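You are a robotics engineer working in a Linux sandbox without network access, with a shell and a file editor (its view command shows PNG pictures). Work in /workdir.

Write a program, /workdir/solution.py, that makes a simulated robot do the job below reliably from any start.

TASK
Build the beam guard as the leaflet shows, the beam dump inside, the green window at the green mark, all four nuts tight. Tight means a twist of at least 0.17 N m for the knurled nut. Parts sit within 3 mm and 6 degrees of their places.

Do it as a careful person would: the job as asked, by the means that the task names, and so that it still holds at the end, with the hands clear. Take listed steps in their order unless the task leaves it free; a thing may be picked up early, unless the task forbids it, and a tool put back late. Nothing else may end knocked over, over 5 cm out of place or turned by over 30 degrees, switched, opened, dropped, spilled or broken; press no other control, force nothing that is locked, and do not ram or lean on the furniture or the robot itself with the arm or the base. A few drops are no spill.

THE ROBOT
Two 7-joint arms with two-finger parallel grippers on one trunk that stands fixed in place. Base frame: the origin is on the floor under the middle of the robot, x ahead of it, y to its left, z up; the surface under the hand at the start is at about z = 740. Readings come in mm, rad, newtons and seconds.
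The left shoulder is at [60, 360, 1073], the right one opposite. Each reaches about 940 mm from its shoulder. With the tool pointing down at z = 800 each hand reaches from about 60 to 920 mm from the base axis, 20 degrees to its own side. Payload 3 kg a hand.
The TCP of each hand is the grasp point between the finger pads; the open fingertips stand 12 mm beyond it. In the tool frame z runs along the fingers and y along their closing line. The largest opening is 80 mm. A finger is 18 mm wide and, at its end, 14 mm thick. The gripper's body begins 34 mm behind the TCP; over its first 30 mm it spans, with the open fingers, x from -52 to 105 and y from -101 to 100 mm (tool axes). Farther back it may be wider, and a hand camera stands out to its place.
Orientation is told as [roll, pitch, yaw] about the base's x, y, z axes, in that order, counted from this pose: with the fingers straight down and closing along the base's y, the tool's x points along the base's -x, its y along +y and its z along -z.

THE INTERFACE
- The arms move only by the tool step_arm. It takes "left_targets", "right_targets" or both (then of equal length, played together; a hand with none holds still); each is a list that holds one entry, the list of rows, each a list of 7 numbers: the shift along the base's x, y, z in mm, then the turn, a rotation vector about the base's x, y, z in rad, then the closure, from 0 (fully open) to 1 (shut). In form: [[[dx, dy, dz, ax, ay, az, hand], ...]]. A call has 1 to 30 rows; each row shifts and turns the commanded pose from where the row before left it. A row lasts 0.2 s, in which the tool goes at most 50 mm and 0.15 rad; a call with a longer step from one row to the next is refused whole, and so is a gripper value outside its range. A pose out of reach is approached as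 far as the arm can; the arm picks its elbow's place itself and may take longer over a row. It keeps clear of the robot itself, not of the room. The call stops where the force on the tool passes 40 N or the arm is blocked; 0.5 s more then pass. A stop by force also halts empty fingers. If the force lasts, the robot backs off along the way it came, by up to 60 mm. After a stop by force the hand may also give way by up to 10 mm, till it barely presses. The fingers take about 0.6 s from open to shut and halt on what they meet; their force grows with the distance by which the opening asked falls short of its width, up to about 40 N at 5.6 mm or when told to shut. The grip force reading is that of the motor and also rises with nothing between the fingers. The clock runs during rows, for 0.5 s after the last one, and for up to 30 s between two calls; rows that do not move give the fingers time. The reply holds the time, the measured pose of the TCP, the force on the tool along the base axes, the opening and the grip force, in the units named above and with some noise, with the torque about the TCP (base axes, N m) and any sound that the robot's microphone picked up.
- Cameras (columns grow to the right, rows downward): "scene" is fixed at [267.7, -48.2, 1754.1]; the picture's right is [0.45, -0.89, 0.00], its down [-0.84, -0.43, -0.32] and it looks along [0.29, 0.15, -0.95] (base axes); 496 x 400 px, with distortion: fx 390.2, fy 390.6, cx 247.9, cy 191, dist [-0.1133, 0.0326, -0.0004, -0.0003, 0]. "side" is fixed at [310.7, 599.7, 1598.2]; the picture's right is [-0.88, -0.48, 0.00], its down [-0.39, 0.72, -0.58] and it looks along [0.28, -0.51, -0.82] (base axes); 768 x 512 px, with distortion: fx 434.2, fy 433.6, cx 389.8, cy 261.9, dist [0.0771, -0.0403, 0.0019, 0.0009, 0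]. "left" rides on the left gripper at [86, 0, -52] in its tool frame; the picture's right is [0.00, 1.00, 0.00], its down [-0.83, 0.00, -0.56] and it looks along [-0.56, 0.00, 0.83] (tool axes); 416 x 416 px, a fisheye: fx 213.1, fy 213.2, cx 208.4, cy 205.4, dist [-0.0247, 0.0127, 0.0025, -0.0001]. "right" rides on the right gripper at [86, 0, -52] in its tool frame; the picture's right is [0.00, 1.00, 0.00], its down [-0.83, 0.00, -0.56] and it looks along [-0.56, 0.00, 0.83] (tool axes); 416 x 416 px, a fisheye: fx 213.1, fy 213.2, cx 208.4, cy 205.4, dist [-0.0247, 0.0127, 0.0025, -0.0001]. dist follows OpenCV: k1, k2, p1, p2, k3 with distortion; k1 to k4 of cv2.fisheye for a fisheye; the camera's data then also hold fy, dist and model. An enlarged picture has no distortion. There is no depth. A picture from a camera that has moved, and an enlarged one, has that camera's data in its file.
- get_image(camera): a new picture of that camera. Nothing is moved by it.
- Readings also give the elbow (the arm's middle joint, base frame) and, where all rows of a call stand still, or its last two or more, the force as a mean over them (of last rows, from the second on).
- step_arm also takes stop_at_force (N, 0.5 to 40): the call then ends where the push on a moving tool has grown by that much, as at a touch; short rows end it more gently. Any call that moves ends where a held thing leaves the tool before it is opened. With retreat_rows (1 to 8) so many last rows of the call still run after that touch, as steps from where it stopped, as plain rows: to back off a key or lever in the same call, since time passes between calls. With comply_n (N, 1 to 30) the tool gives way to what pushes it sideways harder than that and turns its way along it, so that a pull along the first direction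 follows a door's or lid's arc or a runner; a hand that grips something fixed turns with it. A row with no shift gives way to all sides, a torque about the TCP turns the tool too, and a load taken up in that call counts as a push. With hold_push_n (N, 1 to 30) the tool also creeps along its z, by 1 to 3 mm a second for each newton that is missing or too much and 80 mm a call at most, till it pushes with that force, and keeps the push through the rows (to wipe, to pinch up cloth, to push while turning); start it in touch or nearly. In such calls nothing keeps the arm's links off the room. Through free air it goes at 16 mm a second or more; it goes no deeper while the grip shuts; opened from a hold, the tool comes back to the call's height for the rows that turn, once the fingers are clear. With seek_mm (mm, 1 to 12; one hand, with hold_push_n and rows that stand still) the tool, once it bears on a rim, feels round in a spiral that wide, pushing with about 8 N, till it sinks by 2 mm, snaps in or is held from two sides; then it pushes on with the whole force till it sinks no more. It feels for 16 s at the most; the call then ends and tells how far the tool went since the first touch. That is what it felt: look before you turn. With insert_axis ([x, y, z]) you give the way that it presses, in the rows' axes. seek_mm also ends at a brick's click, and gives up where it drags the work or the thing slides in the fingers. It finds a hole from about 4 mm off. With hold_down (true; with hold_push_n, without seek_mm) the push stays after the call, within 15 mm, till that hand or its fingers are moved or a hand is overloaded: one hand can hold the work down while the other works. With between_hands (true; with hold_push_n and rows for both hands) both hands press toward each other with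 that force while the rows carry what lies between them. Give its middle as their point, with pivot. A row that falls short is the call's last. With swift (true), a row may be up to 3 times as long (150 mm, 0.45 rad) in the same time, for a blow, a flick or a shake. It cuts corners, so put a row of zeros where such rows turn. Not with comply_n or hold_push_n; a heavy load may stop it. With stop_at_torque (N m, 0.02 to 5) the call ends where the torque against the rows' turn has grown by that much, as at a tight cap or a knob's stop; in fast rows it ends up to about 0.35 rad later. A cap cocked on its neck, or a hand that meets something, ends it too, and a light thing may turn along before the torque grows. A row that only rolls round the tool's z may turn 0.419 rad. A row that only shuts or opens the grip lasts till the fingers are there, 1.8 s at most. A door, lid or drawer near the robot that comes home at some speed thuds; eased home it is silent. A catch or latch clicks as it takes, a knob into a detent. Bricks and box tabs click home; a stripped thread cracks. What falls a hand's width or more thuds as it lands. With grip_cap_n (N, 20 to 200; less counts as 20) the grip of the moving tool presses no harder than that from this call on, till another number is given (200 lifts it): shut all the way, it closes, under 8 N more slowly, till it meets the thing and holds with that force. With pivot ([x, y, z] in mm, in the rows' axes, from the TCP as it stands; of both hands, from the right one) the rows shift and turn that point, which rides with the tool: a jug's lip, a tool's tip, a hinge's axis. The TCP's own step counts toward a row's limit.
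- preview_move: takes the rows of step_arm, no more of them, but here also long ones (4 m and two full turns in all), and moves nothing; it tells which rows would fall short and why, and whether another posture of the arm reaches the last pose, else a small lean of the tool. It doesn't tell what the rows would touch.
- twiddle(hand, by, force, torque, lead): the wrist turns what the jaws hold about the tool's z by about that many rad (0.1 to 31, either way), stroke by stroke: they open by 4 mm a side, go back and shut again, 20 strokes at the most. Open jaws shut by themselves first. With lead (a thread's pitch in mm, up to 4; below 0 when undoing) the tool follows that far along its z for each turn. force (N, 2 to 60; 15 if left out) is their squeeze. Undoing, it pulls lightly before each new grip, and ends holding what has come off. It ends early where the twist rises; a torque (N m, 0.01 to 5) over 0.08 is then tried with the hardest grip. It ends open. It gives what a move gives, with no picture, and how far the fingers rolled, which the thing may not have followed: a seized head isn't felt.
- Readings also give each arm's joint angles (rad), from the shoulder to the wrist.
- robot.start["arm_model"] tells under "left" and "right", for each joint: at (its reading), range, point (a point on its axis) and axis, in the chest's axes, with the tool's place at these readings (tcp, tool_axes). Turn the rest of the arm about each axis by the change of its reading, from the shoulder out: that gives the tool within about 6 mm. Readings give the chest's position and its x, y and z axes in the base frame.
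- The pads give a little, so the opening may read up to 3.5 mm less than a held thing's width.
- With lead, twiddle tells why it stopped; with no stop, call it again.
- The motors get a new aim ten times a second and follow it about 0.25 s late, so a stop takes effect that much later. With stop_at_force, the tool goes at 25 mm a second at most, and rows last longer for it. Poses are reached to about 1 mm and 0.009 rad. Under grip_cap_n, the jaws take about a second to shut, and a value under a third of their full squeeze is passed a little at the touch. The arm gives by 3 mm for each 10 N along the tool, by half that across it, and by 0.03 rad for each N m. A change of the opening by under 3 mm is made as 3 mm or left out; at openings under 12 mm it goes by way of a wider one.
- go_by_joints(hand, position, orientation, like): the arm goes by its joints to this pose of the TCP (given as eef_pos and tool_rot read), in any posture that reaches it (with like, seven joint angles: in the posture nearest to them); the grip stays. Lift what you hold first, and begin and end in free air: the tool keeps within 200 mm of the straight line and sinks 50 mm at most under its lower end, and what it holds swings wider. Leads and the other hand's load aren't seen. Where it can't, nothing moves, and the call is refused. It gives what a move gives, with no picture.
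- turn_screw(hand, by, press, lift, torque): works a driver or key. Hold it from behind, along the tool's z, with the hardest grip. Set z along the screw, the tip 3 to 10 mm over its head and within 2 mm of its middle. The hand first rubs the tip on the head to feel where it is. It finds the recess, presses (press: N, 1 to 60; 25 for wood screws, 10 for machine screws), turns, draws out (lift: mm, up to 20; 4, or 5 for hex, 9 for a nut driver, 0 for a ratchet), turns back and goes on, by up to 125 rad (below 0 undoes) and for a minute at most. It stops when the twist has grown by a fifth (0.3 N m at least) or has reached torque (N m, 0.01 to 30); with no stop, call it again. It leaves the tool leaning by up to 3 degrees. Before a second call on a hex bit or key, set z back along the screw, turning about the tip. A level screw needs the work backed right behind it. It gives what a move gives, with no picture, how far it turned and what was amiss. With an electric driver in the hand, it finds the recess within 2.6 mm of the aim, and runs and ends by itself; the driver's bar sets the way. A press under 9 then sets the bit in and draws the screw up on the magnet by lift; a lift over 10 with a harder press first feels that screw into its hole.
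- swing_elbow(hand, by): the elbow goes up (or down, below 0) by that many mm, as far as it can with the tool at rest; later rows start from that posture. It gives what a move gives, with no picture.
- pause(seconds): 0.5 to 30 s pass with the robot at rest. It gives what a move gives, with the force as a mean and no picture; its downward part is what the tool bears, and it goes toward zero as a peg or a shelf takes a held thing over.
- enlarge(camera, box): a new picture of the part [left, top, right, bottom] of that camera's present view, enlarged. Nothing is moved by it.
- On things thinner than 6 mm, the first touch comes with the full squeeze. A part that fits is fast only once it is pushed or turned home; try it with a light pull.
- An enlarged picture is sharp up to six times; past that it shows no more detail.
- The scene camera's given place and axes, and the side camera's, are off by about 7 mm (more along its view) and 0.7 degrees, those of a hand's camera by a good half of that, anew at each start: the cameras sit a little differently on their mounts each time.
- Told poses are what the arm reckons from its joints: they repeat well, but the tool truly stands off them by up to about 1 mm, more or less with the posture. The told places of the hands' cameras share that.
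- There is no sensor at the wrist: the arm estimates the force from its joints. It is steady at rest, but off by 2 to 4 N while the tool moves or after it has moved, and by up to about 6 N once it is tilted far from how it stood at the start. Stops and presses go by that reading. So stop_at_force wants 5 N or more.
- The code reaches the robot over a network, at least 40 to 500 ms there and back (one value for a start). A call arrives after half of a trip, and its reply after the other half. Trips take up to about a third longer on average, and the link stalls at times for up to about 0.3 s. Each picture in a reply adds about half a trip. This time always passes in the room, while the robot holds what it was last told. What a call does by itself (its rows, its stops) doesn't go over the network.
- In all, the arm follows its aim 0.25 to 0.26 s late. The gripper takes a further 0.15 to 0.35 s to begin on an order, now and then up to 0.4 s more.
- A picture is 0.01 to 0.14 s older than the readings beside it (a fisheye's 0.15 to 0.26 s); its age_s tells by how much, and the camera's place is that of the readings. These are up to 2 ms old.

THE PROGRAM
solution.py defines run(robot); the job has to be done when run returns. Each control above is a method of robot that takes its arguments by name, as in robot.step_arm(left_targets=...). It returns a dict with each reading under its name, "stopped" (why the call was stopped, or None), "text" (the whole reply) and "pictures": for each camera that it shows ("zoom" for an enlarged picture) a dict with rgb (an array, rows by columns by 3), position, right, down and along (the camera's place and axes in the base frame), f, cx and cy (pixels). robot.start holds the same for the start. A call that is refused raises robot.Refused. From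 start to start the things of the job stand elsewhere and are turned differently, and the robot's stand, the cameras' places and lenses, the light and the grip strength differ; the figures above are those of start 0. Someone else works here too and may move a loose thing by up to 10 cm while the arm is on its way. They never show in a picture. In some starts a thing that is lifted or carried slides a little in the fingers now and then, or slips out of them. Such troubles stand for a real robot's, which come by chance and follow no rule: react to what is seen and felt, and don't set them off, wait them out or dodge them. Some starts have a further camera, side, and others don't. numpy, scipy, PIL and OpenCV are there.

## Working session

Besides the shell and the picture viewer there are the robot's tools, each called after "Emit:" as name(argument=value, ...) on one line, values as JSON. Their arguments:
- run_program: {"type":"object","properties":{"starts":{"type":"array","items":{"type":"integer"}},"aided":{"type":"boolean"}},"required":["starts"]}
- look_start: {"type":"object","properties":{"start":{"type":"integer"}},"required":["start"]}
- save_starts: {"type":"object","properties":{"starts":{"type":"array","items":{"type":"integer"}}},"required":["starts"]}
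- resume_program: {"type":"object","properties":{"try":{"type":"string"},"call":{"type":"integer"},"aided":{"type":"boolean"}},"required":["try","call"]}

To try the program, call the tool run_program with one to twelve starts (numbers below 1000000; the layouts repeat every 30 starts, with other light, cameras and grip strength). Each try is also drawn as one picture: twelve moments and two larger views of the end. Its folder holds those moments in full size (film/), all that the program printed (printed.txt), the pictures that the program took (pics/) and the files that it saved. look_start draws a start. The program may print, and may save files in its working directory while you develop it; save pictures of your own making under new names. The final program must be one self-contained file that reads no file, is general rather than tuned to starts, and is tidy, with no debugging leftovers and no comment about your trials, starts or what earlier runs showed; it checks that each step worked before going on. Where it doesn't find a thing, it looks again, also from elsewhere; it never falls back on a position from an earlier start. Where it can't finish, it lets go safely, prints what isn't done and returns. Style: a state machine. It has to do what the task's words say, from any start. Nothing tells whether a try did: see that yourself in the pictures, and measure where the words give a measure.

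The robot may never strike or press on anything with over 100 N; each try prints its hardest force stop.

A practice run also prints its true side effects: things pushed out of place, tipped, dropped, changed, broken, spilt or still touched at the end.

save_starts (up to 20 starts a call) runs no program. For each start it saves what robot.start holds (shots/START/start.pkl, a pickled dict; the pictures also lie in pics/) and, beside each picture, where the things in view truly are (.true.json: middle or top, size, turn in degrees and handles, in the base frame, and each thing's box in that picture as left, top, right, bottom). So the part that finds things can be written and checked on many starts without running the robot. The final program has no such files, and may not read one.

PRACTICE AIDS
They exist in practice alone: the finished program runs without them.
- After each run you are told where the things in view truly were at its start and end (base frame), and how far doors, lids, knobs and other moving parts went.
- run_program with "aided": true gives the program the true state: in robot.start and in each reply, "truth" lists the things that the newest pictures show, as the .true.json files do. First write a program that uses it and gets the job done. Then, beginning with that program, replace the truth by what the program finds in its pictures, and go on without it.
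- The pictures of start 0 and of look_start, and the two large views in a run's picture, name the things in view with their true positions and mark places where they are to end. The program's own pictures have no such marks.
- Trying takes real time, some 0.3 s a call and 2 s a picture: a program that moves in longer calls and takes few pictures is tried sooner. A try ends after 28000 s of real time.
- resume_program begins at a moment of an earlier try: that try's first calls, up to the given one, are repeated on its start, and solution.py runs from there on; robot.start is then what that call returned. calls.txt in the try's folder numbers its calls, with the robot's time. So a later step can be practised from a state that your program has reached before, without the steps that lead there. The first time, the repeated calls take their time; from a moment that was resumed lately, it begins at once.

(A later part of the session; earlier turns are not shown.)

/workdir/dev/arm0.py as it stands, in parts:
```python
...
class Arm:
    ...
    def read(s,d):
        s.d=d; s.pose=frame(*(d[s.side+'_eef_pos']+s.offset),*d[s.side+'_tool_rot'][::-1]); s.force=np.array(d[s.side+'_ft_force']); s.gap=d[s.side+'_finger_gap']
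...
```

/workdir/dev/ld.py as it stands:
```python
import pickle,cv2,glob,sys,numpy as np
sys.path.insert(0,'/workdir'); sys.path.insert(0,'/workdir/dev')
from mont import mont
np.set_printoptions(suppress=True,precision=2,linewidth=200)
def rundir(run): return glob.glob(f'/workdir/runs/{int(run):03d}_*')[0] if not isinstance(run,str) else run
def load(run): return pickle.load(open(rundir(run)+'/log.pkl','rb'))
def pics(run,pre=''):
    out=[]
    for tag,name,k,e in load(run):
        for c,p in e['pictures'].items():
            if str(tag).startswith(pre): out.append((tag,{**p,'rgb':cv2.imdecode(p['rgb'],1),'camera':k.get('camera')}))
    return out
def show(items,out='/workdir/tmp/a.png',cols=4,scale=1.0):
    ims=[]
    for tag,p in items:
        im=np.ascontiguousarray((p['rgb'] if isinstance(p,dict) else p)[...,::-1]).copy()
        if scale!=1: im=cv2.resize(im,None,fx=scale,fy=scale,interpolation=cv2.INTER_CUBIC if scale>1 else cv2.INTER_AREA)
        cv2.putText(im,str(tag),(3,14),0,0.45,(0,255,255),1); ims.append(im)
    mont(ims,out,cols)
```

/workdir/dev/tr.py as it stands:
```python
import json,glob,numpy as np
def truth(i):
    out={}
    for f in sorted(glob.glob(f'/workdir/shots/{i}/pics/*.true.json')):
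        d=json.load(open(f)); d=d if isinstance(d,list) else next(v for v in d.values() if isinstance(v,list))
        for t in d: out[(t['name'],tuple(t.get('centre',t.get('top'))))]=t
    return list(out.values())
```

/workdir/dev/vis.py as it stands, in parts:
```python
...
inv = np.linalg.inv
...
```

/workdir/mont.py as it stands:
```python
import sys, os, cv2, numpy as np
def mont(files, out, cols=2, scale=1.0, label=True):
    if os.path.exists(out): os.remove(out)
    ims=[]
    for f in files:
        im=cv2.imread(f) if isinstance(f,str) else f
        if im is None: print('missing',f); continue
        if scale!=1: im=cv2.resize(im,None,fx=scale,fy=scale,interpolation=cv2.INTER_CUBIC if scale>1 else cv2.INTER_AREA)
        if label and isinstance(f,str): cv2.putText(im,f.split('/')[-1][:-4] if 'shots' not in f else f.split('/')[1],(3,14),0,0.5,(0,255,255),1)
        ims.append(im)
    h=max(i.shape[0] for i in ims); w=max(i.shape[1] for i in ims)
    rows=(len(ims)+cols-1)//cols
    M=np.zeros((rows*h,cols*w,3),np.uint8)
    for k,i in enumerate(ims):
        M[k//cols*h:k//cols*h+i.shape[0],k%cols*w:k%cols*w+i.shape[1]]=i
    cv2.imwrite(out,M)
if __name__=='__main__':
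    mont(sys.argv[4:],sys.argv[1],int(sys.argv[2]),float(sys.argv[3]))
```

View /workdir/tmp/a.png

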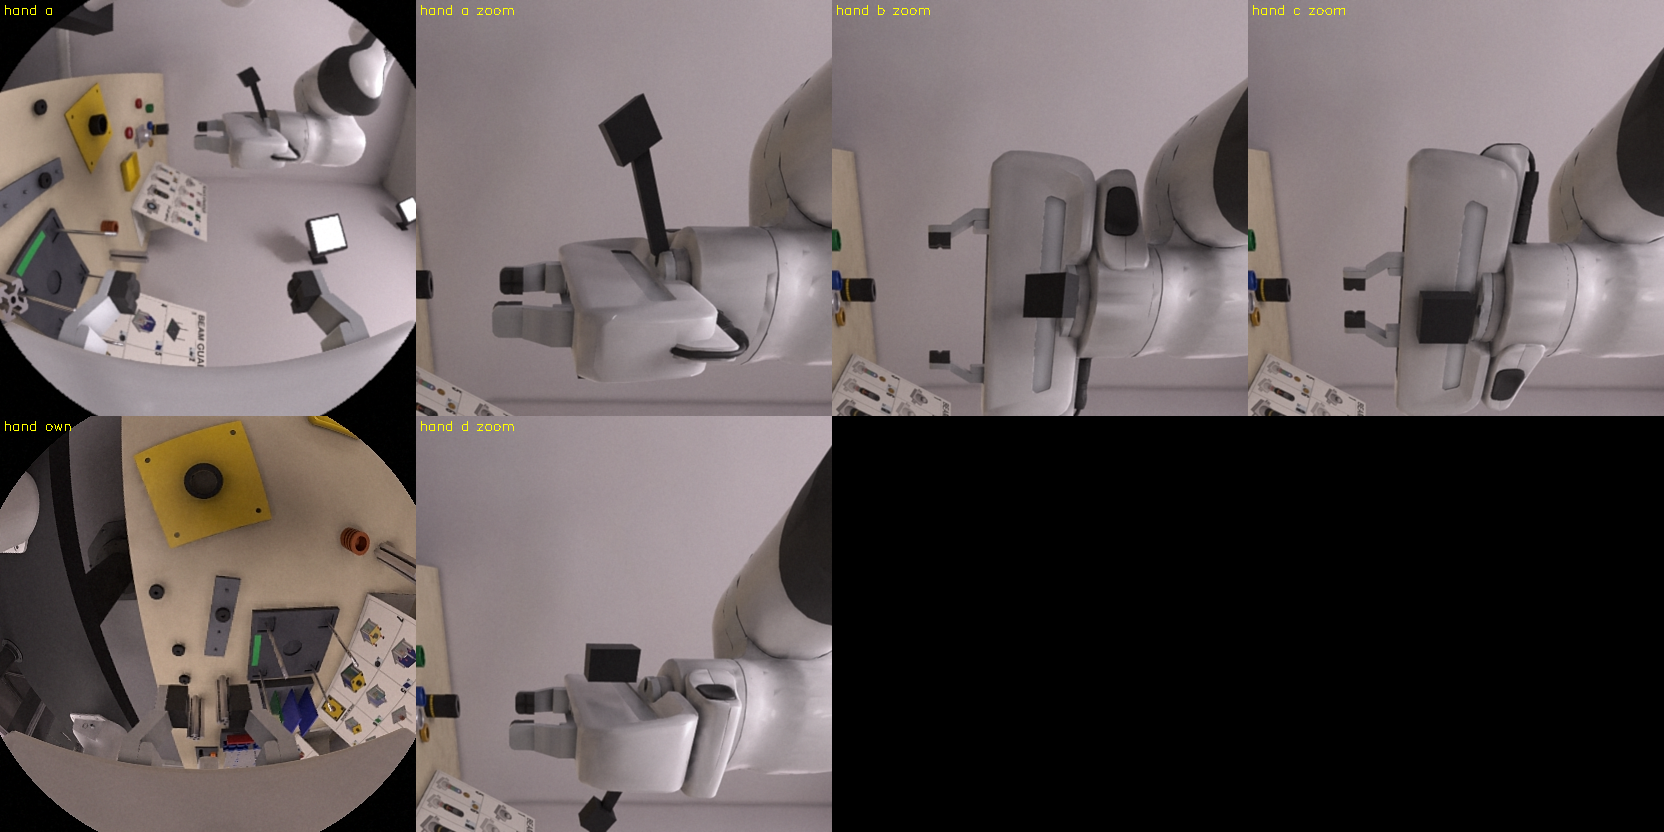

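```bash
mkdir -p /workdir/src; cd /workdir/src; cat > a_geometry.py <<'E'
"""Builds the beam guard: dump, posts, panels, window, roof, nuts.

Lengths are in mm, angles in rad. Poses are 4 x 4 matrices with z up: a part's origin is the middle of its top, a hand's
is its TCP, with the fingers closing along y and the camera on the -x side.
"""
from dataclasses import dataclass
from itertools import product
from typing import Callable

import cv2
import numpy as np
from numpy.linalg import inv, norm
from scipy import fft
from scipy.spatial.transform import Rotation

TABLE = 740.0
QUARTER = np.pi / 2


# ---------------------------------------------------------------- geometry

def frame(x=0.0, y=0.0, z=0.0, yaw=0.0, pitch=0.0, roll=0.0):
    pose = np.eye(4)
    pose[:3, :3] = Rotation.from_euler("xyz", [roll, pitch, yaw]).as_matrix()
    pose[:3, 3] = x, y, z
    return pose


def twist(step):
    pose = frame(*step[:3])
    pose[:3, :3] = Rotation.from_rotvec(step[3:]).as_matrix()
    return pose


def untwist(pose):
    return np.r_[pose[:3, 3], Rotation.from_matrix(pose[:3, :3]).as_rotvec()]


def apply(pose, points):
    return np.asarray(points, float) @ pose[:3, :3].T + pose[:3, 3]


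def raised(pose, dz):
    return frame(z=dz) @ pose


def at_height(pose, z):
    return raised(pose, z - pose[2, 3])


def yaw_of(pose):
    return np.arctan2(pose[1, 0] - pose[0, 1], pose[0, 0] + pose[1, 1])


def tilt_of(pose):
    return np.arccos(np.clip(pose[2, 2], -1, 1))


def apart(a, b):
    return norm(a[:2, 3] - b[:2, 3])


def wrap(angle, period=2 * np.pi):
    return (angle + period / 2) % period - period / 2


def unit(v):
    return v / np.maximum(norm(v, axis=-1, keepdims=True), 1e-9)


def corners(half):
    return np.array(list(product((-1, 1), repeat=3))) * np.asarray(half, float)


@dataclass
class Solid:
    """A box whose edges along z are rounded."""
    pose: np.ndarray
    half: tuple
    radius: float = 0.0

    def moved(self, pose):
        return Solid(pose @ self.pose, self.half, self.radius)

    def distance(self, points):
        out = np.abs((points - self.pose[:3, 3]) @ self.pose[:3, :3]) - self.half
        aside = norm(np.maximum(out[..., :2] + self.radius, 0), axis=-1) - self.radius
        return np.where(out[..., 2] > 0, np.hypot(np.maximum(aside, 0), out[..., 2]), aside)

    def hides(self, points, eye):
        origin = (eye - self.pose[:3, 3]) @ self.pose[:3, :3]
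        ray = (points - eye) @ self.pose[:3, :3]
        ray[np.abs(ray) < 1e-9] = 1e-9
        half = np.array(self.half) - 0.15 * self.radius * np.array([1, 1, 0])
        a, b = (-half - origin) / ray, (half - origin) / ray
        enter, leave = np.minimum(a, b).max(1), np.maximum(a, b).min(1)
        return (enter < leave) & (leave > 0) & (enter < 1 - 4 / norm(ray, axis=1))

    def skin(self, pitch=12.0):
        axes = [np.linspace(-h, h, int(2 * h / pitch) + 2) for h in self.half]
        points = np.stack(np.meshgrid(*axes), -1).reshape(-1, 3)
        points = points[(np.abs(points) >= np.array(self.half) - 1e-6).any(1)]
        core = np.clip(points[:, :2], self.radius - np.array(self.half[:2]), np.array(self.half[:2]) - self.radius)
        out = points[:, :2] - core
        points[:, :2] = core + unit(out) * np.minimum(norm(out, axis=1, keepdims=True), self.radius)
        return apply(self.pose, points)


def upright(x, y, low, high, hx, hy, radius=0.0):
    return Solid(frame(x, y, (low + high) / 2), (hx, hy, (high - low) / 2), radius)


E
cat > b_vision.py <<'E'
# ---------------------------------------------------------------- edge models
# An edge model has one row for each point: place, direction, and the tone of colour that grows to its left.

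ANY = np.zeros(3)
LIGHT = np.ones(3) / 3
DARK = -LIGHT
RED = np.array([1.0, -0.5, -0.5])
GREEN = np.array([-0.5, 1.0, -0.5])
BLUE = np.array([-0.5, -0.5, 1.0])
YELLOW = -BLUE


def line(a, b, tone, pitch=3.0):
    a, b = np.array(a, float), np.array(b, float)
    n = max(1, round(norm(b - a) / pitch))
    along = (np.arange(n)[:, None] + 0.5) / n
    return np.hstack([a + along * (b - a), np.tile(np.r_[unit(b - a), tone], (n, 1))])


def polygon(xy, z, tone, pitch=3.0):
    return np.vstack([line([*xy[i - 1], z], [*xy[i], z], tone, pitch) for i in range(len(xy))])


def rectangle(x, y, hx, hy):
    return [(x - hx, y - hy), (x + hx, y - hy), (x + hx, y + hy), (x - hx, y + hy)]


def circle(x, y, z, r, tone, n=36):
    a = (np.arange(n) + 0.5) * 2 * np.pi / n
    c, s = np.cos(a), np.sin(a)
    return np.column_stack([x + r * c, y + r * s, z + 0 * a, -s, c, 0 * a, np.tile(tone, (n, 1))])


def flanks(x, y, low, high, r, eye, tone, pitch=3.0):
    d = eye[:2] - (x, y)
    toward, aside = np.arctan2(d[1], d[0]), np.arccos(r / max(norm(d), r))
    right, left = ((x + r * np.cos(toward + s * aside), y + r * np.sin(toward + s * aside)) for s in (1, -1))
    return np.vstack([line([*right, low], [*right, high], tone, pitch), line([*left, high], [*left, low], tone, pitch)])


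def block(half, top, eye, tone, pitch, creases=False):
    """The outline of a box as the eye sees it, and on request the edges within that outline."""
    half, middle = np.array(half, float), np.array([0, 0, top - half[2]])
    faces = [sign * axis for axis in np.eye(3) for sign in (1, -1)]
    shown = [(eye - middle) @ face > half @ np.abs(face) for face in faces]
    edges = [np.empty((0, 9))]
    for (i, face), (j, other) in product(enumerate(faces), repeat=2):
        if shown[i] and face @ other == 0 and (not shown[j] or (creases and i < j)):
            at, along = middle + (face + other) * half, np.cross(face, other) * (half - 0.7)
            edges.append(line(at - along, at + along, ANY if shown[j] else tone, min(pitch, norm(along) / 2)))
    return np.vstack(edges)


def drum(r, low, high, eye, tone, n=48):
    """The outline of a cylinder as the eye sees it."""
    edges = [flanks(0, 0, low + 1, high - 1, r, eye, tone, 2)] if norm(eye[:2]) > r + 0.3 * abs(eye[2]) else []
    for z, up in ((high, 1), (low, -1)):
        rim = circle(0, 0, z, r, tone, n)
        wall = ((eye - rim[:, :3])[:, :2] * rim[:, :2]).sum(1) > 0
        cap = (eye[2] - z) * up > 0
        rim[:, 3:6] *= up if cap else -up
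        edges.append(rim[wall != cap])
    return np.vstack(edges)


def moved(pose, edges):
    return np.hstack([apply(pose, edges[:, :3]), edges[:, 3:6] @ pose[:3, :3].T, edges[:, 6:]])


# ---------------------------------------------------------------- pictures

MOUNT = frame(-86.4, 0, 52.0, QUARTER) @ frame(roll=np.pi - np.arcsin(0.5627))


class View:
    """An undistorted picture, in the logarithm of its colours, from a hand's camera."""

    def __init__(self, log, f, centre, hand, mount):
        self.log, self.f, self.centre, self.hand = log, f, np.array(centre), hand
        self.pose = hand @ mount

    @property
    def eye(self):
        return self.pose[:3, 3]

    def project(self, points):
        q = (points - self.eye) @ self.pose[:3, :3]
        return q[..., :2] / np.maximum(q[..., 2:], 1e-3) * self.f + self.centre

    def shows(self, points):
        at = self.project(points)
        return np.minimum(at, self.log.shape[1::-1] - at).min(-1) > 3

    def sample(self, points, blur=0.0):
        grid = np.clip(self.project(points) - 0.5, -9, 9999).astype(np.float32).reshape(len(points), -1, 2)
        log = cv2.GaussianBlur(self.log, (0, 0), blur) if blur > 0.6 else self.log
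        return cv2.remap(log, grid, None, cv2.INTER_LINEAR, borderMode=cv2.BORDER_REPLICATE).reshape(points.shape)


def stitch(tiles, mount):
    """Joins overlapping views that were taken from one place."""
    f = tiles[0].f
    low = np.min([-tile.centre / tile.f for tile in tiles], 0)
    high = np.max([(tile.log.shape[1::-1] - tile.centre) / tile.f for tile in tiles], 0)
    rays = np.stack(np.meshgrid(*(np.arange(a + 0.5 / f, b, 1 / f) for a, b in zip(low, high))), -1)
    total, weights = 0, 0
    for tile in tiles:
        at = (rays * tile.f + tile.centre).astype(np.float32)
        weight = np.maximum(np.minimum(at, tile.log.shape[1::-1] - at).min(-1, keepdims=True), 1e-6)
        total += weight * cv2.remap(tile.log, at - 0.5, None, cv2.INTER_LINEAR, borderMode=cv2.BORDER_REPLICATE)
        weights += weight
    return View((total / weights).astype(np.float32), f, -low * f, tiles[0].hand, mount)


def match_edges(view, shape, pose, reach, solids):
    """For each visible point of the shape: where it is, which way is across, how far off the nearest edge in the picture
    lies, how clear that edge is, and the size of a pixel there."""
    edges = moved(pose, shape(apply(inv(pose), view.eye)))
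    edges = edges[view.shows(edges[:, :3])]
    for solid in solids:
        edges = edges[~solid.hides(edges[:, :3], view.eye)]
    if len(edges) == 0:
        return np.empty((0, 9))
    points, along, tone = edges[:, :3], edges[:, 3:6], edges[:, 6:]
    ray = points - view.eye
    side = unit(np.cross(along, ray))
    pixel = (ray @ view.pose[:3, 2]) ** 2 / norm(ray, axis=1) / view.f
    half = np.maximum(reach, 2.5 * pixel)
    n = int(np.clip(np.ceil(np.median(half / pixel) / 0.8), 4, 24))
    across = (np.arange(-n - 3, n + 4) * (half / n)[:, None])[:, :, None, None] * side[:, None, None]
    ahead = (np.arange(-2, 3) * np.maximum(pixel, 0.2)[:, None])[:, None, :, None] * unit(np.cross(ray, side))[:, None, None]
    profile = view.sample(points[:, None, None] + across + ahead).mean(2)
    slope = (2 * (profile[:, 3:-1] - profile[:, 1:-3]) + profile[:, 4:] - profile[:, :-4]) / 3
    rise = np.where(tone.any(1)[:, None], (slope * tone[:, None]).sum(2), norm(slope, axis=2) / 1.7)
    peaks = np.where((rise[:, 1:-1] >= rise[:, :-2]) & (rise[:, 1:-1] > rise[:, 2:]), rise[:, 1:-1], -1)
    i, k = np.arange(len(edges)), np.argmax(peaks * np.exp(-0.7 * (np.arange(-n, n + 1) / n) ** 2), 1)
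    a, b, c = rise[i, k], rise[i, k + 1], rise[i, k + 2]
    offset = (k - n + np.clip(0.5 * (a - c) / np.minimum(a - 2 * b + c, -1e-9), -0.5, 0.5)) * half / n
    return np.column_stack([points, side, offset, np.clip(peaks[i, k] / 0.06 - 0.5, 0, 1), pixel])


def leverage(matches, pose):
    """How far each matched point moves across its edge for a small step of the pose."""
    normal = matches[:, 3:6] @ pose[:3, :3]
    return np.hstack([normal, np.cross(apply(inv(pose), matches[:, :3]), normal)])


def solve(jacobian, matches, reach, error, spread):
    """A robust step toward the edges, held back by a prior, and the share of the points that then lie on an edge."""
    offset, weight, pixel = matches[:, 6:].T
    scale, firm = np.maximum(reach / 3, 0.7 * pixel), 1 / np.maximum(spread, 1e-7) ** 2
    step = np.zeros(len(spread))
    for soft in (4, 2, 1, 1, 1):
        w = weight / (1 + ((jacobian @ step - offset) / (soft * scale)) ** 2) ** 2 / (3 * scale) ** 2
        step = np.linalg.solve(jacobian.T @ (w[:, None] * jacobian) + np.diag(firm), jacobian.T @ (w * offset) - firm * error)
    return step, np.mean(weight * (np.abs(jacobian @ step - offset) < np.maximum(max(0.4, reach / 3), pixel)))


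def fit(views, shape, guess, spread, reaches, solids=()):
    """The pose near the guess at which the shape lies on the pictures' edges, and its support from 0 to 1."""
    pose, support = guess, 0.0
    for reach in reaches:
        matches = np.vstack([match_edges(view, shape, pose, reach, solids) for view in views])
        if len(matches) < 20:
            return guess, 0.0
        step, support = solve(leverage(matches, pose), matches, reach, untwist(inv(guess) @ pose), np.array(spread))
        pose = pose @ twist(step)
    return pose, support


def fit_mount(views, shape, pose):
    """Finds where the camera sits on its hand from views of one level thing. Gives that, the thing's pose and the support."""
    error, spread = np.eye(4), np.array([50, 50, 0, 0, 0, 1, 3, 3, 3, 0.006, 0.006, 0.006])
    for reach in (10, 8, 5, 3, 1.5, 1, 0.7):
        for view in views:
            view.pose = view.hand @ MOUNT @ error
        matches = [match_edges(view, shape, pose, reach, ()) for view in views]
        jacobian = np.vstack([np.hstack([leverage(m, pose), -leverage(m, view.pose)]) for m, view in zip(matches, views)])
        step, support = solve(jacobian, np.vstack(matches), reach, np.r_[np.zeros(6), untwist(error)], spread)
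        pose, error = pose @ twist(step[:6]), error @ twist(step[6:])
    return MOUNT @ error, pose, support


def level_grid(area, z, cell):
    x, y = np.meshgrid(np.arange(area[0], area[2], cell), np.arange(area[1], area[3], cell), indexing="ij")
    return np.stack([x, y, np.full_like(x, z)], -1)


def scan(view, edges, period, cell, area, count):
    """The places and turns in the area at which a flat edge model best matches the view, the best first."""
    z, radius = np.median(edges[:, 2]), norm(edges[:, :2], axis=1).max()
    grid = level_grid(np.array(area) + radius * np.array([-1, -1, 1, 1]), z, cell)
    colour, shown = view.sample(grid, 0.4 * cell * view.f / (view.eye[2] - z)), view.shows(grid)
    slope = (cv2.Sobel(colour, -1, 0, 1) + 1j * cv2.Sobel(colour, -1, 1, 0)) * shown[..., None] / 4
    size, layers = [fft.next_fast_len(n) for n in shown.shape], []
    for tone in np.unique(edges[:, 6:], axis=0):
        power = 1 if tone.any() else 2
        field = slope @ tone if tone.any() else (slope ** 2).mean(2)
        field /= np.maximum(np.abs(field), 0.12 ** power)
        layers.append((edges[(edges[:, 6:] == tone).all(1)], power, fft.fft2(field.astype(np.complex64), size)))
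    yaws = np.linspace(0, period, max(1, round(period * radius / cell / 2)), endpoint=False)
    best, best_yaw = np.zeros(size), np.zeros(size)
    for yaw in yaws:
        spectrum = 0
        for part, power, field in layers:
            at = (part[:, 0] + 1j * part[:, 1]) * np.exp(1j * yaw) / cell
            stamp = np.zeros(size, np.complex64)
            np.add.at(stamp, (np.round(at.real).astype(int), np.round(at.imag).astype(int)),
                      (1j * (part[:, 3] + 1j * part[:, 4]) * np.exp(1j * yaw)) ** power)
            spectrum = spectrum + field * fft.fft2(stamp).conj()
        score = fft.ifft2(spectrum).real / len(edges)
        best_yaw[score > best] = yaw
        best = np.maximum(best, score)
    rim = int(radius / cell)
    best, best_yaw, grid = (a[rim:len(shown) - rim, rim:shown.shape[1] - rim] for a in (best, best_yaw, grid))
    peaks = np.argwhere((best > 0.2) & (best == cv2.dilate(np.ascontiguousarray(best), np.ones((11, 11)))))
    peaks = sorted(map(tuple, peaks), key=lambda peak: -best[peak])[:count]
    return [(frame(*grid[peak][:2], 0, best_yaw[peak]), best[peak]) for peak in peaks]


E
cat > c_kit.py <<'E'
# ---------------------------------------------------------------- the kit

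PLATE_TOP = TABLE + 14
RODS = [(62, 62), (-62, 62), (-62, -62), (62, -62)]
ROD_TOP, WALL_TOP, ROOF_TOP, NUT_TOP = 125.0, 104.5, 135.5, 123.5
SLOT = [(3.1, 15), (3.1, 11.8), (7.05, 11.8), (7.05, 9.95), (3.4, 5.9), (-3.4, 5.9), (-7.05, 9.95), (-7.05, 11.8),
        (-3.1, 11.8), (-3.1, 15), (-12, 15), (-14.1, 14.1), (-15, 12)]
QUARTERS = [frame(yaw=k * QUARTER) for k in range(4)]
PROFILE = np.vstack([polygon([apply(turn, [x, y, 0])[:2] for turn in QUARTERS for x, y in SLOT], 0, ANY, 2),
                     circle(0, 0, 0, 3.4, DARK, 12)])
PLATE = np.vstack([polygon(rectangle(0, 0, 88, 88), 0, DARK, 6), polygon(rectangle(0, -76, 40, 6), 0, GREEN)])


def rod_shape(eye):
    return np.vstack([flanks(0, 0, 30, ROD_TOP - 18, 3, eye, ANY, 8), flanks(0, 0, ROD_TOP - 15, ROD_TOP - 2, 3, eye, ANY, 2),
                      circle(0, 0, ROD_TOP, 2, ANY, 10)])


def base_shape(eye):
    return np.vstack([block((88, 88, 7), 0, eye, DARK, 6), polygon(rectangle(0, -76, 40, 6), 0, GREEN),
                      *(moved(frame(x, y), rod_shape(eye - (x, y, 0))) for x, y in RODS)])


def dump_shape(eye):
    edges = [drum(20, -36, 0, eye, RED)]
    if eye[2] > 0:
        edges.append(circle(0, 0, 0, 13, DARK, 24))
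    return np.vstack(edges)


def post_shape(eye):
    edges = [PROFILE if eye[2] > 0 else np.empty((0, 9))]
    for turn in QUARTERS:
        ahead, aside, _ = eye @ turn[:3, :3]
        if ahead > 15 + 0.2 * abs(eye[2]):
            face = [line([15, y, -108], [15, y, -2], ANY, 8) for y in (-3.1, 3.1)]
            face += [line([15, 4 * s, -110], [15, 12 * s, -110], ANY, 1.5) for s in (-1, 1)]
            edges.append(moved(turn, np.vstack(face)))
        if (ahead > 15) != (aside > 15):
            rounding = flanks(12, 12, -108, -2, 3, np.array([ahead, aside]), ANY, 6)
            edges.append(moved(turn, rounding[rounding[:, :2].sum(1) > 24]))
    return np.vstack(edges)


def pane_shape(tone):
    return lambda eye: block((53, 2.5, 52), 0, eye, tone, 4, creases=True)


def roof_shape(eye):
    return np.vstack([block((79, 79, 2.5), -26, eye, YELLOW, 6), drum(25, -26, 0, eye, BLUE),
                      *(circle(x, y, -26, 4, ANY, 8) for x, y in RODS)])


def nut_shape(eye):
    knurl, collar = upright(0, 0, -10, 0, 12, 12, 12), drum(7, -14, -10, eye, DARK, 30)
    edges = [drum(12.15, -10, 0, eye, DARK, 60), collar[~knurl.hides(collar[:, :3], eye) & (collar[:, 2] < -11)]]
    if eye[2] > 0:
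        edges.append(circle(0, 0, 0, 3.25, ANY, 12))
    return np.vstack(edges)


def leaflet_shape(eye):
    face = [(-96.5, -210, 0), (0, -210, 265), (0, 210, 265), (-96.5, 210, 0)]
    return np.vstack([line(face[i - 1], face[i], ANY, 10) for i in range(4)])


@dataclass(eq=False)
class Kind:
    name: str
    shape: Callable          # the edge model, given the eye's place
    outline: np.ndarray      # a flat edge model for scanning
    solids: list
    top: float               # the height of its origin while it waits to be used
    period: float            # the turn after which it looks the same; 0 if it is round
    cell: float              # the grid on which it is scanned
    width: float = 0.0       # between the fingers
    depth: float = 0.0       # of the TCP under its top


def pane_kind(name, tone):
    outline = np.vstack([line([-53, y, 0], [53, y, 0], ANY) for y in (-2.5, 2.5)])
    return Kind(name, pane_shape(tone), outline, [upright(0, 0, -104, 0, 53, 2.5)], TABLE + 110, np.pi, 1.5, 5, 3)


BASE = Kind("base", base_shape, PLATE, [upright(0, 0, -14, 0, 88, 88), *(upright(x, y, 0, ROD_TOP, 3, 3, 3) for x, y in RODS)],
            PLATE_TOP, 2 * np.pi, 3.5)
DUMP = Kind("beam dump", dump_shape, np.vstack([circle(0, 0, 0, 20, RED), circle(0, 0, 0, 13, DARK, 18)]),
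            [upright(0, 0, -36, 0, 20, 20, 20)], TABLE + 36, 0, 2, 40, 8)
POST = Kind("post", post_shape, PROFILE, [upright(0, 0, -110, 0, 15, 15, 3)], TABLE + 110, QUARTER, 1.25, 30, 4)
PANEL, WINDOW = pane_kind("blue panel", BLUE), pane_kind("green window", GREEN)
ROOF = Kind("roof", roof_shape, polygon(rectangle(0, 0, 79, 79), -26, YELLOW, 6),
            [upright(0, 0, -31, -26, 79, 79), upright(0, 0, -26, 0, 25, 25, 25)], TABLE + 31, QUARTER, 3, 50, 8)
NUT = Kind("nut", nut_shape, circle(0, 0, -3, 12.5, DARK), [upright(0, 0, -14, 0, 12.5, 12.5, 12.5)], TABLE + 14, 0, 2, 24, -1)
E
cd ../dev; cat > sv.py <<'E'
from ld import *
from tr import truth
import time
for f in ('a_geometry','b_vision','c_kit'): exec(open(f'/workdir/src/{f}.py').read())
def told_pose(p):
    pose=frame(*p['position']); pose[:3,:3]=Rotation.from_matrix(np.column_stack([p[k] for k in('right','down','along')])).as_matrix(); return pose
def mk(p,mount=MOUNT): return View(np.log(p['rgb'].astype(np.float32)+12),p['f'],(p['cx'],p['cy']),told_pose(p)@inv(MOUNT),mount)
def survey(n):
    P=pics(f'/workdir/runs/007_start{n}','survey'); return [stitch([mk(p) for t,p in P[i:i+4]],MOUNT) for i in range(0,16,4)]
def rgb(v): return np.clip(np.exp(v.log)-12,0,255).astype(np.uint8)
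def draw(v,shape,pose,col=(255,0,0),im=None,solids=(),r=12):
    im=rgb(v) if im is None else im
    P=apply(pose,shape(apply(inv(pose),v.eye))[:,:3])
    for s in solids: P=P[~s.hides(P,v.eye)]
    for u in v.project(P):
        if np.abs(u).max()<3000: cv2.circle(im,(int((u[0]-.5)*16),int((u[1]-.5)*16)),r,col,-1,cv2.LINE_AA,4)
    return im
def S(p): return np.r_[p[:3,3],np.degrees(Rotation.from_matrix(p[:3,:3]).as_euler('xyz'))]
NAMES={BASE:'guard base',DUMP:'beam dump',POST:'slotted post',PANEL:'guard panel',WINDOW:'laser window',ROOF:'guard roof',NUT:'knurled nut'}
AREA=(240,-560,940,480)
E
cat > t6.py <<'E'
from sv import *
for n in map(int,sys.argv[1:]):
    V=survey(n); T=truth(n)
    for kind,cnt in((BASE,2),(DUMP,3),(POST,6),(PANEL,10),(WINDOW,10),(ROOF,2),(NUT,8)):
        t0=time.time(); C=np.array([t['centre'][:2] for t in T if t['name']==NAMES[kind]]); good=[[] for c in C]; bad=[]
        for v in V:
            for g,sc in scan(v,moved(frame(z=kind.top),kind.outline),kind.period,kind.cell,AREA,cnt):
                p,s=fit([v],kind.shape,raised(g,kind.top),(10,10,2,0,0,.1 if kind.period else 0),(3*kind.cell,2*kind.cell,kind.cell,1))
                d=norm(C-p[:2,3],axis=1)
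                (good[d.argmin()] if d.min()<16 else bad).append(f'{s:.2f}/{sc:.2f}')
        print(n,kind.name,f'{time.time()-t0:.1f}s',' | '.join(' '.join(sorted(g)[::-1][:3]) for g in good),'BAD',' '.join(sorted(bad)[::-1][:3]))
E
python3 t6.py 15 2 11
```

```text
15 base 1.4s 0.67/0.93 0.67/0.80 0.66/0.91 BAD 0.23/0.58 0.20/0.52 0.15/0.59
15 beam dump 0.3s 0.76/0.98 0.64/0.70 0.59/0.80 BAD 0.29/0.66 0.25/0.66 0.24/0.48
15 post 1.6s 0.78/0.51 0.77/0.70 0.66/0.45 | 0.75/0.54 0.74/0.77 0.21/0.26 | 0.66/0.47 0.53/0.45 | 0.83/0.74 0.71/0.47 BAD 0.36/0.25 0.35/0.25 0.29/0.26
15 blue panel 2.8s 0.75/0.94 | 0.64/0.96 | 0.63/0.91 BAD 0.25/0.96 0.23/1.00 0.22/0.99
15 green window 3.0s 0.38/0.96 BAD 0.24/1.00 0.23/0.96 0.22/0.96
15 roof 0.5s 0.74/0.58 0.71/0.99 BAD 0.21/0.55 0.21/0.47 0.18/0.47
15 nut 0.4s 0.91/0.88 0.71/0.82 | 0.93/0.97 0.74/0.98 | 0.95/0.99 0.72/0.97 | 0.94/1.00 0.83/0.95 0.72/0.91 BAD 0.85/0.98 0.57/0.96 0.57/0.96
2 base 1.5s 0.52/0.94 0.51/0.97 0.35/0.64 BAD 0.27/0.62 0.26/0.61 0.23/0.53
2 beam dump 0.3s 0.52/0.81 0.43/0.85 BAD 0.37/0.68 0.37/0.64 0.30/0.52
2 post 1.9s 0.76/0.65 | 0.76/0.75 | 0.75/0.72 0.69/0.47 0.33/0.27 | 0.82/0.63 0.79/0.46 BAD 0.41/0.27 0.36/0.26 0.36/0.24
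2 blue panel 2.8s 0.70/0.97 |  | 0.50/0.99 BAD 0.34/0.94 0.31/0.96 0.30/0.95
2 green window 2.8s  BAD 0.31/0.96 0.30/0.95 0.27/0.94
2 roof 0.5s 0.61/0.44 0.46/0.98 BAD 0.21/0.51 0.19/0.50 0.17/0.54
2 nut 0.4s 0.56/0.99 | 0.94/0.94 0.85/0.86 | 0.99/0.91 0.79/0.86 | 0.96/0.91 0.33/0.81 BAD 0.54/0.92 0.52/0.88 0.50/0.92
11 base 1.5s 0.53/0.75 0.46/0.96 0.44/0.95 BAD 0.28/0.59 0.27/0.55 0.26/0.52
11 beam dump 0.3s 0.48/0.87 0.46/1.00 BAD 0.31/0.66 0.30/0.60 0.30/0.59
11 post 1.7s 0.74/0.63 | 0.87/0.77 | 0.63/0.78 | 0.70/0.47 0.67/0.70 BAD 0.37/0.26 0.32/0.23 0.32/0.23
11 blue panel 3.0s 0.82/0.91 |  | 0.64/0.93 BAD 0.28/0.95 0.26/0.99 0.24/0.97
11 green window 3.1s 0.36/0.91 BAD 0.27/0.95 0.24/0.99 0.24/0.88
11 roof 0.5s 0.51/0.97 BAD 0.24/0.55 0.22/0.35 0.21/0.49
11 nut 0.4s 0.66/0.95 0.66/0.90 | 0.76/0.95 0.71/0.92 | 0.43/0.92 0.38/0.89 | 0.97/1.00 BAD 0.77/1.00 0.70/0.92 0.60/0.80
```

```bash
cd /workdir/dev; cat > t7.py <<'E'
from sv import *
FOOT=np.vstack([line([-96.5,210,0],[-96.5,-210,0],BLUE,8),*(line([-96.5,s*240-25,0],[-96.5,s*240+25,0],BLUE,4) for s in(-1,1))])
out=[]
for n in map(int,sys.argv[1:]):
    V=survey(n); R=[]; t0=time.time()
    for v in V:
        for g,sc in scan(v,moved(frame(z=740),FOOT),2*np.pi,5,(650,-900,1150,900),12):
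            if abs(wrap(yaw_of(g)))>.6: continue
            p,s=fit(V,leaflet_shape,raised(g,740),(30,30,1,0,0,.1),(30,20,12,8,5))
            R.append((s,sc,p))
    R.sort(key=lambda r:-r[0]); K=[]
    for r in R:
        if all(apart(r[2],k[2])>200 for k in K): K.append(r)
    print(n,time.time()-t0,[(round(s,2),round(sc,2),S(p)[[0,1,5]].round()) for s,sc,p in K[:5]])
    if len(out)<8:
      for v in V:
        im=rgb(v)
        for s,sc,p in K[:3]: draw(v,leaflet_shape,p,im=im,r=50)
        out.append((n,im))
show(out,cols=4,scale=.6)
E
python3 t7.py 15 12 2 7 9 11 17 26 5 23
```

```text
15 1.7714779376983643 [(np.float64(0.57), np.float64(0.41), array([1153., -424.,   -0.])), (np.float64(0.53), np.float64(0.49), array([896.,  69.,  -5.])), (np.float64(0.52), np.float64(0.41), array([ 892., -696.,    1.])), (np.float64(0.48), np.float64(0.39), array([891., 562.,  -2.])), (np.float64(0.19), np.float64(0.42), array([ 839., -414.,   21.]))]
12 1.687030553817749 [(np.float64(0.6), np.float64(0.44), array([952.,  10.,   1.])), (np.float64(0.48), np.float64(0.46), array([942., 578.,  -2.])), (np.float64(0.43), np.float64(0.47), array([ 660., -565.,   -0.])), (np.float64(0.25), np.float64(0.51), array([746., -32.,  -2.])), (np.float64(0.24), np.float64(0.41), array([714., 360.,  21.]))]
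2 1.7243916988372803 [(np.float64(0.75), np.float64(0.51), array([ 841., -593.,    0.])), (np.float64(0.66), np.float64(0.52), array([820.,  -6.,   8.])), (np.float64(0.42), np.float64(0.52), array([1086.,  408.,    1.])), (np.float64(0.32), np.float64(0.44), array([ 842., -381.,   -1.])), (np.float64(0.25), np.float64(0.34), array([758., 353.,  -3.]))]
7 1.9441707134246826 [(np.float64(0.58), np.float64(0.46), array([795., 521.,   0.])), (np.float64(0.52), np.float64(0.45), array([1050., -623.,   -0.])), (np.float64(0.44), np.float64(0.44), array([794., -89.,   0.])), (np.float64(0.38), np.float64(0.47), array([ 791., -547.,    0.])), (np.float64(0.35), np.float64(0.37), array([1054.,  194.,    0.]))]
9 2.0491490364074707 [(np.float64(0.52), np.float64(0.51), array([1046.,  484.,   -0.])), (np.float64(0.52), np.float64(0.54), array([ 791., -596.,   -0.])), (np.float64(0.48), np.float64(0.56), array([1045., -336.,   -0.])), (np.float64(0.33), np.float64(0.41), array([831.,  44.,  -3.])), (np.float64(0.29), np.float64(0.37), array([646., 240.,   9.]))]
11 1.9660282135009766 [(np.float64(0.6), np.float64(0.47), array([786., 550.,   1.])), (np.float64(0.59), np.float64(0.67), array([809.,  29.,  -2.])), (np.float64(0.48), np.float64(0.46), array([1047., -343.,    0.])), (np.float64(0.36), np.float64(0.41), array([ 790., -539.,    1.])), (np.float64(0.25), np.float64(0.32), array([1036.,  322.,   -3.]))]
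17 2.0445384979248047 [(np.float64(0.54), np.float64(0.5), array([822., -96.,  -2.])), (np.float64(0.5), np.float64(0.54), array([1054., -548.,   -0.])), (np.float64(0.45), np.float64(0.48), array([794., 469.,  -0.])), (np.float64(0.33), np.float64(0.33), array([1053.,  281.,   -1.])), (np.float64(0.23), np.float64(0.39), array([ 663., -332.,   20.]))]
26 1.9492785930633545 [(np.float64(0.67), np.float64(0.47), array([843., 516.,  -1.])), (np.float64(0.64), np.float64(0.52), array([1102., -525.,   -0.])), (np.float64(0.55), np.float64(0.48), array([844., -89.,   7.])), (np.float64(0.47), np.float64(0.42), array([1100.,  186.,    0.])), (np.float64(0.26), np.float64(0.4), array([812., 150.,  10.]))]
5 1.8714957237243652 [(np.float64(0.83), np.float64(0.5), array([892., 521.,   0.])), (np.float64(0.58), np.float64(0.55), array([1153., -525.,    1.])), (np.float64(0.54), np.float64(0.54), array([926., -81.,   3.])), (np.float64(0.38), np.float64(0.4), array([1152.,  243.,    1.])), (np.float64(0.21), np.float64(0.42), array([732., 105.,  -0.]))]
23 1.9576470851898193 [(np.float64(0.76), np.float64(0.36), array([838., 565.,  -0.])), (np.float64(0.62), np.float64(0.51), array([1105., -393.,   -0.])), (np.float64(0.46), np.float64(0.38), array([ 847., -696.,    1.])), (np.float64(0.43), np.float64(0.36), array([1099.,  256.,    2.])), (np.float64(0.39), np.float64(0.51), array([863.,   8.,   6.]))]
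```

View /workdir/tmp/a.png

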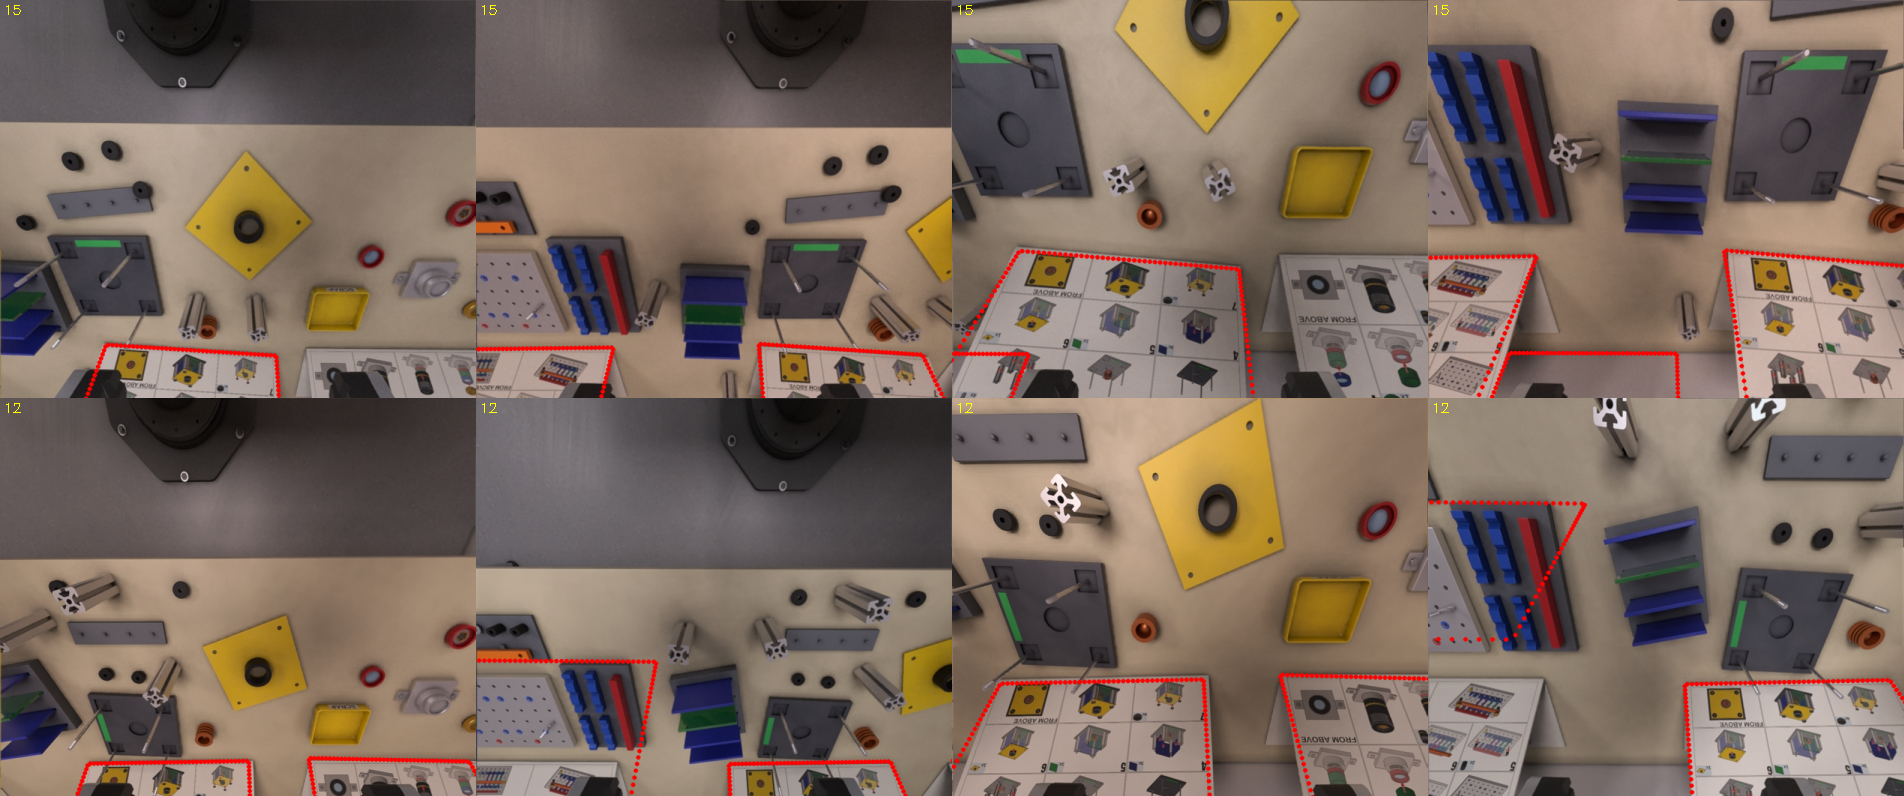

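```bash
cd /workdir/dev; cat > t8.py <<'E'
from sv import *
for i in (0,1,2,3,9,17):
    s=pickle.load(open(f'/workdir/shots/{i}/start.pkl','rb'))
    for side in('left','right'):
        p=s['pictures'][side]; h=frame(*s[side+'_eef_pos'],*s[side+'_tool_rot'][::-1])
        print(i,side,untwist(inv(h)@told_pose(p)@inv(MOUNT))*[1,1,1,1e3,1e3,1e3],p['f'],p['rgb'].shape,S(h),s[side+'_joint angles'][6])
print(s.keys()); print({k:v for k,v in p.items() if k!='rgb'}); print(s['arm_model']['left']); print(s['chest position'])
for i in range(30):
    T=truth(i); d=[(round(min(np.hypot(t['centre'][0]-60,t['centre'][1]-sy) for sy in(360,-360))),t['name'][-4:]) for t in T if t['name'] in NAMES.values()]
    print(i,min(d),max(d),end='; ')
E
python3 t8.py; grep -l preview ../runs/*/calls.txt
```

```text
0 left [ 0.25  0.22 -0.02  1.2  -0.92 -0.21] 213.1 (416, 416, 3) [ 582.    294.8  1081.7     0.      0.      0.11] 0.122
0 right [-0.92  0.72 -0.04  1.13  0.46  1.04] 213.1 (416, 416, 3) [ 597.5  -266.2  1079.2     0.      0.      0.11] 0.169
1 left [ 0.08 -0.01 -0.3   0.51  0.32 -0.14] 213.1 (416, 416, 3) [ 639.2    -0.2  1052.      0.      0.11    0.11] 0.581
1 right [ 0.24 -0.74  0.09  0.1   1.24  0.58] 213.1 (416, 416, 3) [ 465.7 -365.6 1022.6    0.     0.     0. ] -0.024
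2 left [-1.83  0.2  -1.09 -0.23 -1.26  1.29] 213.1 (416, 416, 3) [500.2 236.7 997.4   0.    0.    0. ] 0.255
2 right [-0.73  0.71 -0.06 -0.65  0.65  0.8 ] 213.1 (416, 416, 3) [ 565.   -135.2   996.      0.      0.      0.11] 0.426
3 left [ 0.11  0.03 -0.08 -0.   -0.2   0.38] 213.1 (416, 416, 3) [ 524.   144.7 1084.8    0.     0.     0. ] 0.426
3 right [ 0.72  0.13  0.03 -0.32 -0.39  0.5 ] 213.1 (416, 416, 3) [ 598.6 -350.7 1060.5    0.     0.     0. ] 0.017
9 left [-0.14 -0.08 -0.16  1.59  0.74 -0.72] 213.1 (416, 416, 3) [ 476.6  304.  1079.8    0.     0.     0. ] 0.108
9 right [-0.19 -0.92  0.21  1.7  -0.12 -1.28] 213.1 (416, 416, 3) [ 670.1 -126.  1026.4    0.     0.     0. ] 0.386
17 left [ 0.09 -0.04 -0.32 -1.81  0.19 -0.26] 213.1 (416, 416, 3) [ 593.6   148.5  1034.9     0.      0.      0.11] 0.384
17 right [ 1.19  0.03  0.25 -2.86 -0.7   1.35] 213.1 (416, 416, 3) [ 516.3  -357.2  1014.      0.11   -0.06    0.17] 0.002
dict_keys(['stopped', 'text', 'time_s', 'left_eef_pos', 'left_tool_rot', 'left_ft_force', 'left_wrist_torque', 'left_finger_gap', 'left_grasp_force', 'left_joint angles', 'left_elbow', 'right_eef_pos', 'right_tool_rot', 'right_ft_force', 'right_wrist_torque', 'right_finger_gap', 'right_grasp_force', 'right_joint angles', 'right_elbow', 'chest position', 'chest axes', 'pictures', 'arm_model'])
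{'position': array([ 431. , -357.5, 1066.1]), 'right': array([-0.,  1., -0.]), 'down': array([0.83, 0.  , 0.56]), 'along': array([ 0.56,  0.  , -0.83]), 'f': 213.1, 'cx': 208.4, 'cy': 205.4, 'fy': 213.2, 'dist': array([-0.02,  0.01,  0.  , -0.  ]), 'model': 'fisheye', 'age_s': 0.179}
{'at': [0.30997, 0.1131, 0.06981, 2.02266, -0.00925, 1.00601, 0.38485], 'range': [[-2.86234, 2.86234], [-1.72788, 1.72788], [-2.86234, 2.86234], [0.10472, 3.03687], [-2.86234, 2.86234], [-0.57596, 3.12414], [-3.64774, 2.07694]], 'point': [[60.0, 360.0, 0.0], [60.0, 360.0, 0.0], [93.9, 349.1, 314.0], [170.1, 318.7, 304.7], [512.0, 181.3, 168.9], [512.0, 181.3, 168.9], [593.6, 148.3, 61.9]], 'axis': [[0.0, 0.0, -1.0], [0.305, 0.9523, 0.0], [-0.1074, 0.0344, -0.9936], [0.3702, 0.9289, -0.0079], [-0.7832, 0.3167, 0.5351], [0.3748, 0.9271, -0.0001], [-0.0001, 0.0002, 1.0]], 'slides': [False, False, False, False, False, False, False], 'tcp': [593.6, 148.3, -38.1], 'tool_axes': [[-1.0, -0.0007, -0.0001], [-0.0007, 1.0, -0.0002], [0.0001, -0.0002, -1.0]]}
[-0.0, 0.1, 1073.2]
0 (340, ' nut') (699, 'post'); 1 (297, ' nut') (697, 'post'); 2 (391, 'roof') (609, 'post'); 3 (404, 'post') (696, 'post'); 4 (427, ' nut') (763, 'dump'); 5 (368, ' nut') (736, 'post'); 6 (403, 'roof') (671, 'anel'); 7 (332, ' nut') (646, 'dump'); 8 (389, 'post') (689, 'base'); 9 (371, 'post') (683, 'post'); 10 (386, 'post') (695, 'dump'); 11 (328, 'post') (587, 'base'); 12 (441, 'post') (742, 'base'); 13 (300, 'post') (662, 'post'); 14 (392, 'post') (710, 'dump'); 15 (450, ' nut') (844, 'post'); 16 (303, ' nut') (678, 'dump'); 17 (292, 'post') (634, 'dump'); 18 (277, 'post') (628, 'post'); 19 (304, 'post') (722, 'dump'); 20 (370, 'post') (696, 'dump'); 21 (280, 'post') (670, 'post'); 22 (277, 'post') (660, 'post'); 23 (368, ' nut')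 (700, 'post'); 24 (255, 'post') (623, 'dump'); 25 (364, 'post') (726, 'dump'); 26 (309, 'post') (628, 'dump'); 27 (351, ' nut') (716, 'dump'); 28 (306, 'post') (604, 'anel'); 29 (389, 'post') (681, 'post'); ../runs/004_start0/calls.txt
```

```bash
cd /workdir/dev; python3 -c "
from ld import *
L=[(k,e) for t,n,k,e in load(4) if n=='preview_move']
for k,e in L[:2]+L[-2:]: print(str(k)[:200]); print({a:str(b)[:600] for a,b in e.items() if a!='truth'})
seen=set()
for t,n,k,e in load(9):
    if e.get('stopped') and e['stopped'][20:60] not in seen: seen.add(e['stopped'][20:60]); print(e['stopped']); 
" 2>&1 | cut -c1-900; head -c 1200 ../runs/004_start0/printed.txt
```

```text
Traceback (most recent call last):
  File "<string>", line 3, in <module>
    L=[(k,e) for t,n,k,e in load(4) if n=='preview_move']
                            ~~~~^^^
  File "/workdir/dev/ld.py", line 6, in load
    def load(run): return pickle.load(open(rundir(run)+'/log.pkl','rb'))
                                      ~~~~^^^^^^^^^^^^^^^^^^^^^^^^^^^^^
FileNotFoundError: [Errno 2] No such file or directory: '/workdir/runs/004_start0/log.pkl'
/workdir/runs/004_start0 ['.link', 'solution.py', 'printed.txt', 'pics']
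dict_keys(['stopped', 'text', 'time_s', 'left_eef_pos', 'left_tool_rot', 'left_ft_force', 'left_wrist_torque', 'left_finger_gap', 'left_grasp_force', 'left_joint angles', 'left_elbow', 'right_eef_pos', 'right_tool_rot', 'right_ft_force', 'right_wrist_torque', 'right_finger_gap', 'right_grasp_force', 'right_joint angles', 'right_elbow', 'chest position', 'chest axes', 'truth', 'pictures', 'arm_model'])
{'name': 'guard base', 'centre': [590.0, 39.0, 809.0], 'size': [176.0, 176.0, 139.0], 'yaw': -87.0, 'tilt': 0, 'foot_top_z': [740.0, 879.0]}
go 3.7 (array([ 0.3,  0.3, -0.2]), array([0.004, 0.002, 0.004])) [-0.5  0.8  1.4] 1.0220005512237549
zero 4.5 (array([ 0.1,  0.4, -0.1]), array([0.   , 0.   , 0.002])) [-0.6  0.2  1.4]
go2 5.3 (array([ 0.5, -0.8,  0. ]), array([0.   , 0.   , 0.002])) [-0.5  0.6  1.1]
go3 6.0 (array([ 0.1,  0.3, -0.1]), array([ 0.   ,  0.   , -0.009])) [-0.1  0.1  1.5]
dict_keys(['stopped', 'text', 'taken', 'truth', 'pictures']) 0.6422808170318604
{'position': array([ 543.6,   40. , 1031.7]), 'right': array([0.0073, 1.    , 0.0015]), 'down': array([ 0.8264, -0.0068,  0.563 ]), 'along': array(
```

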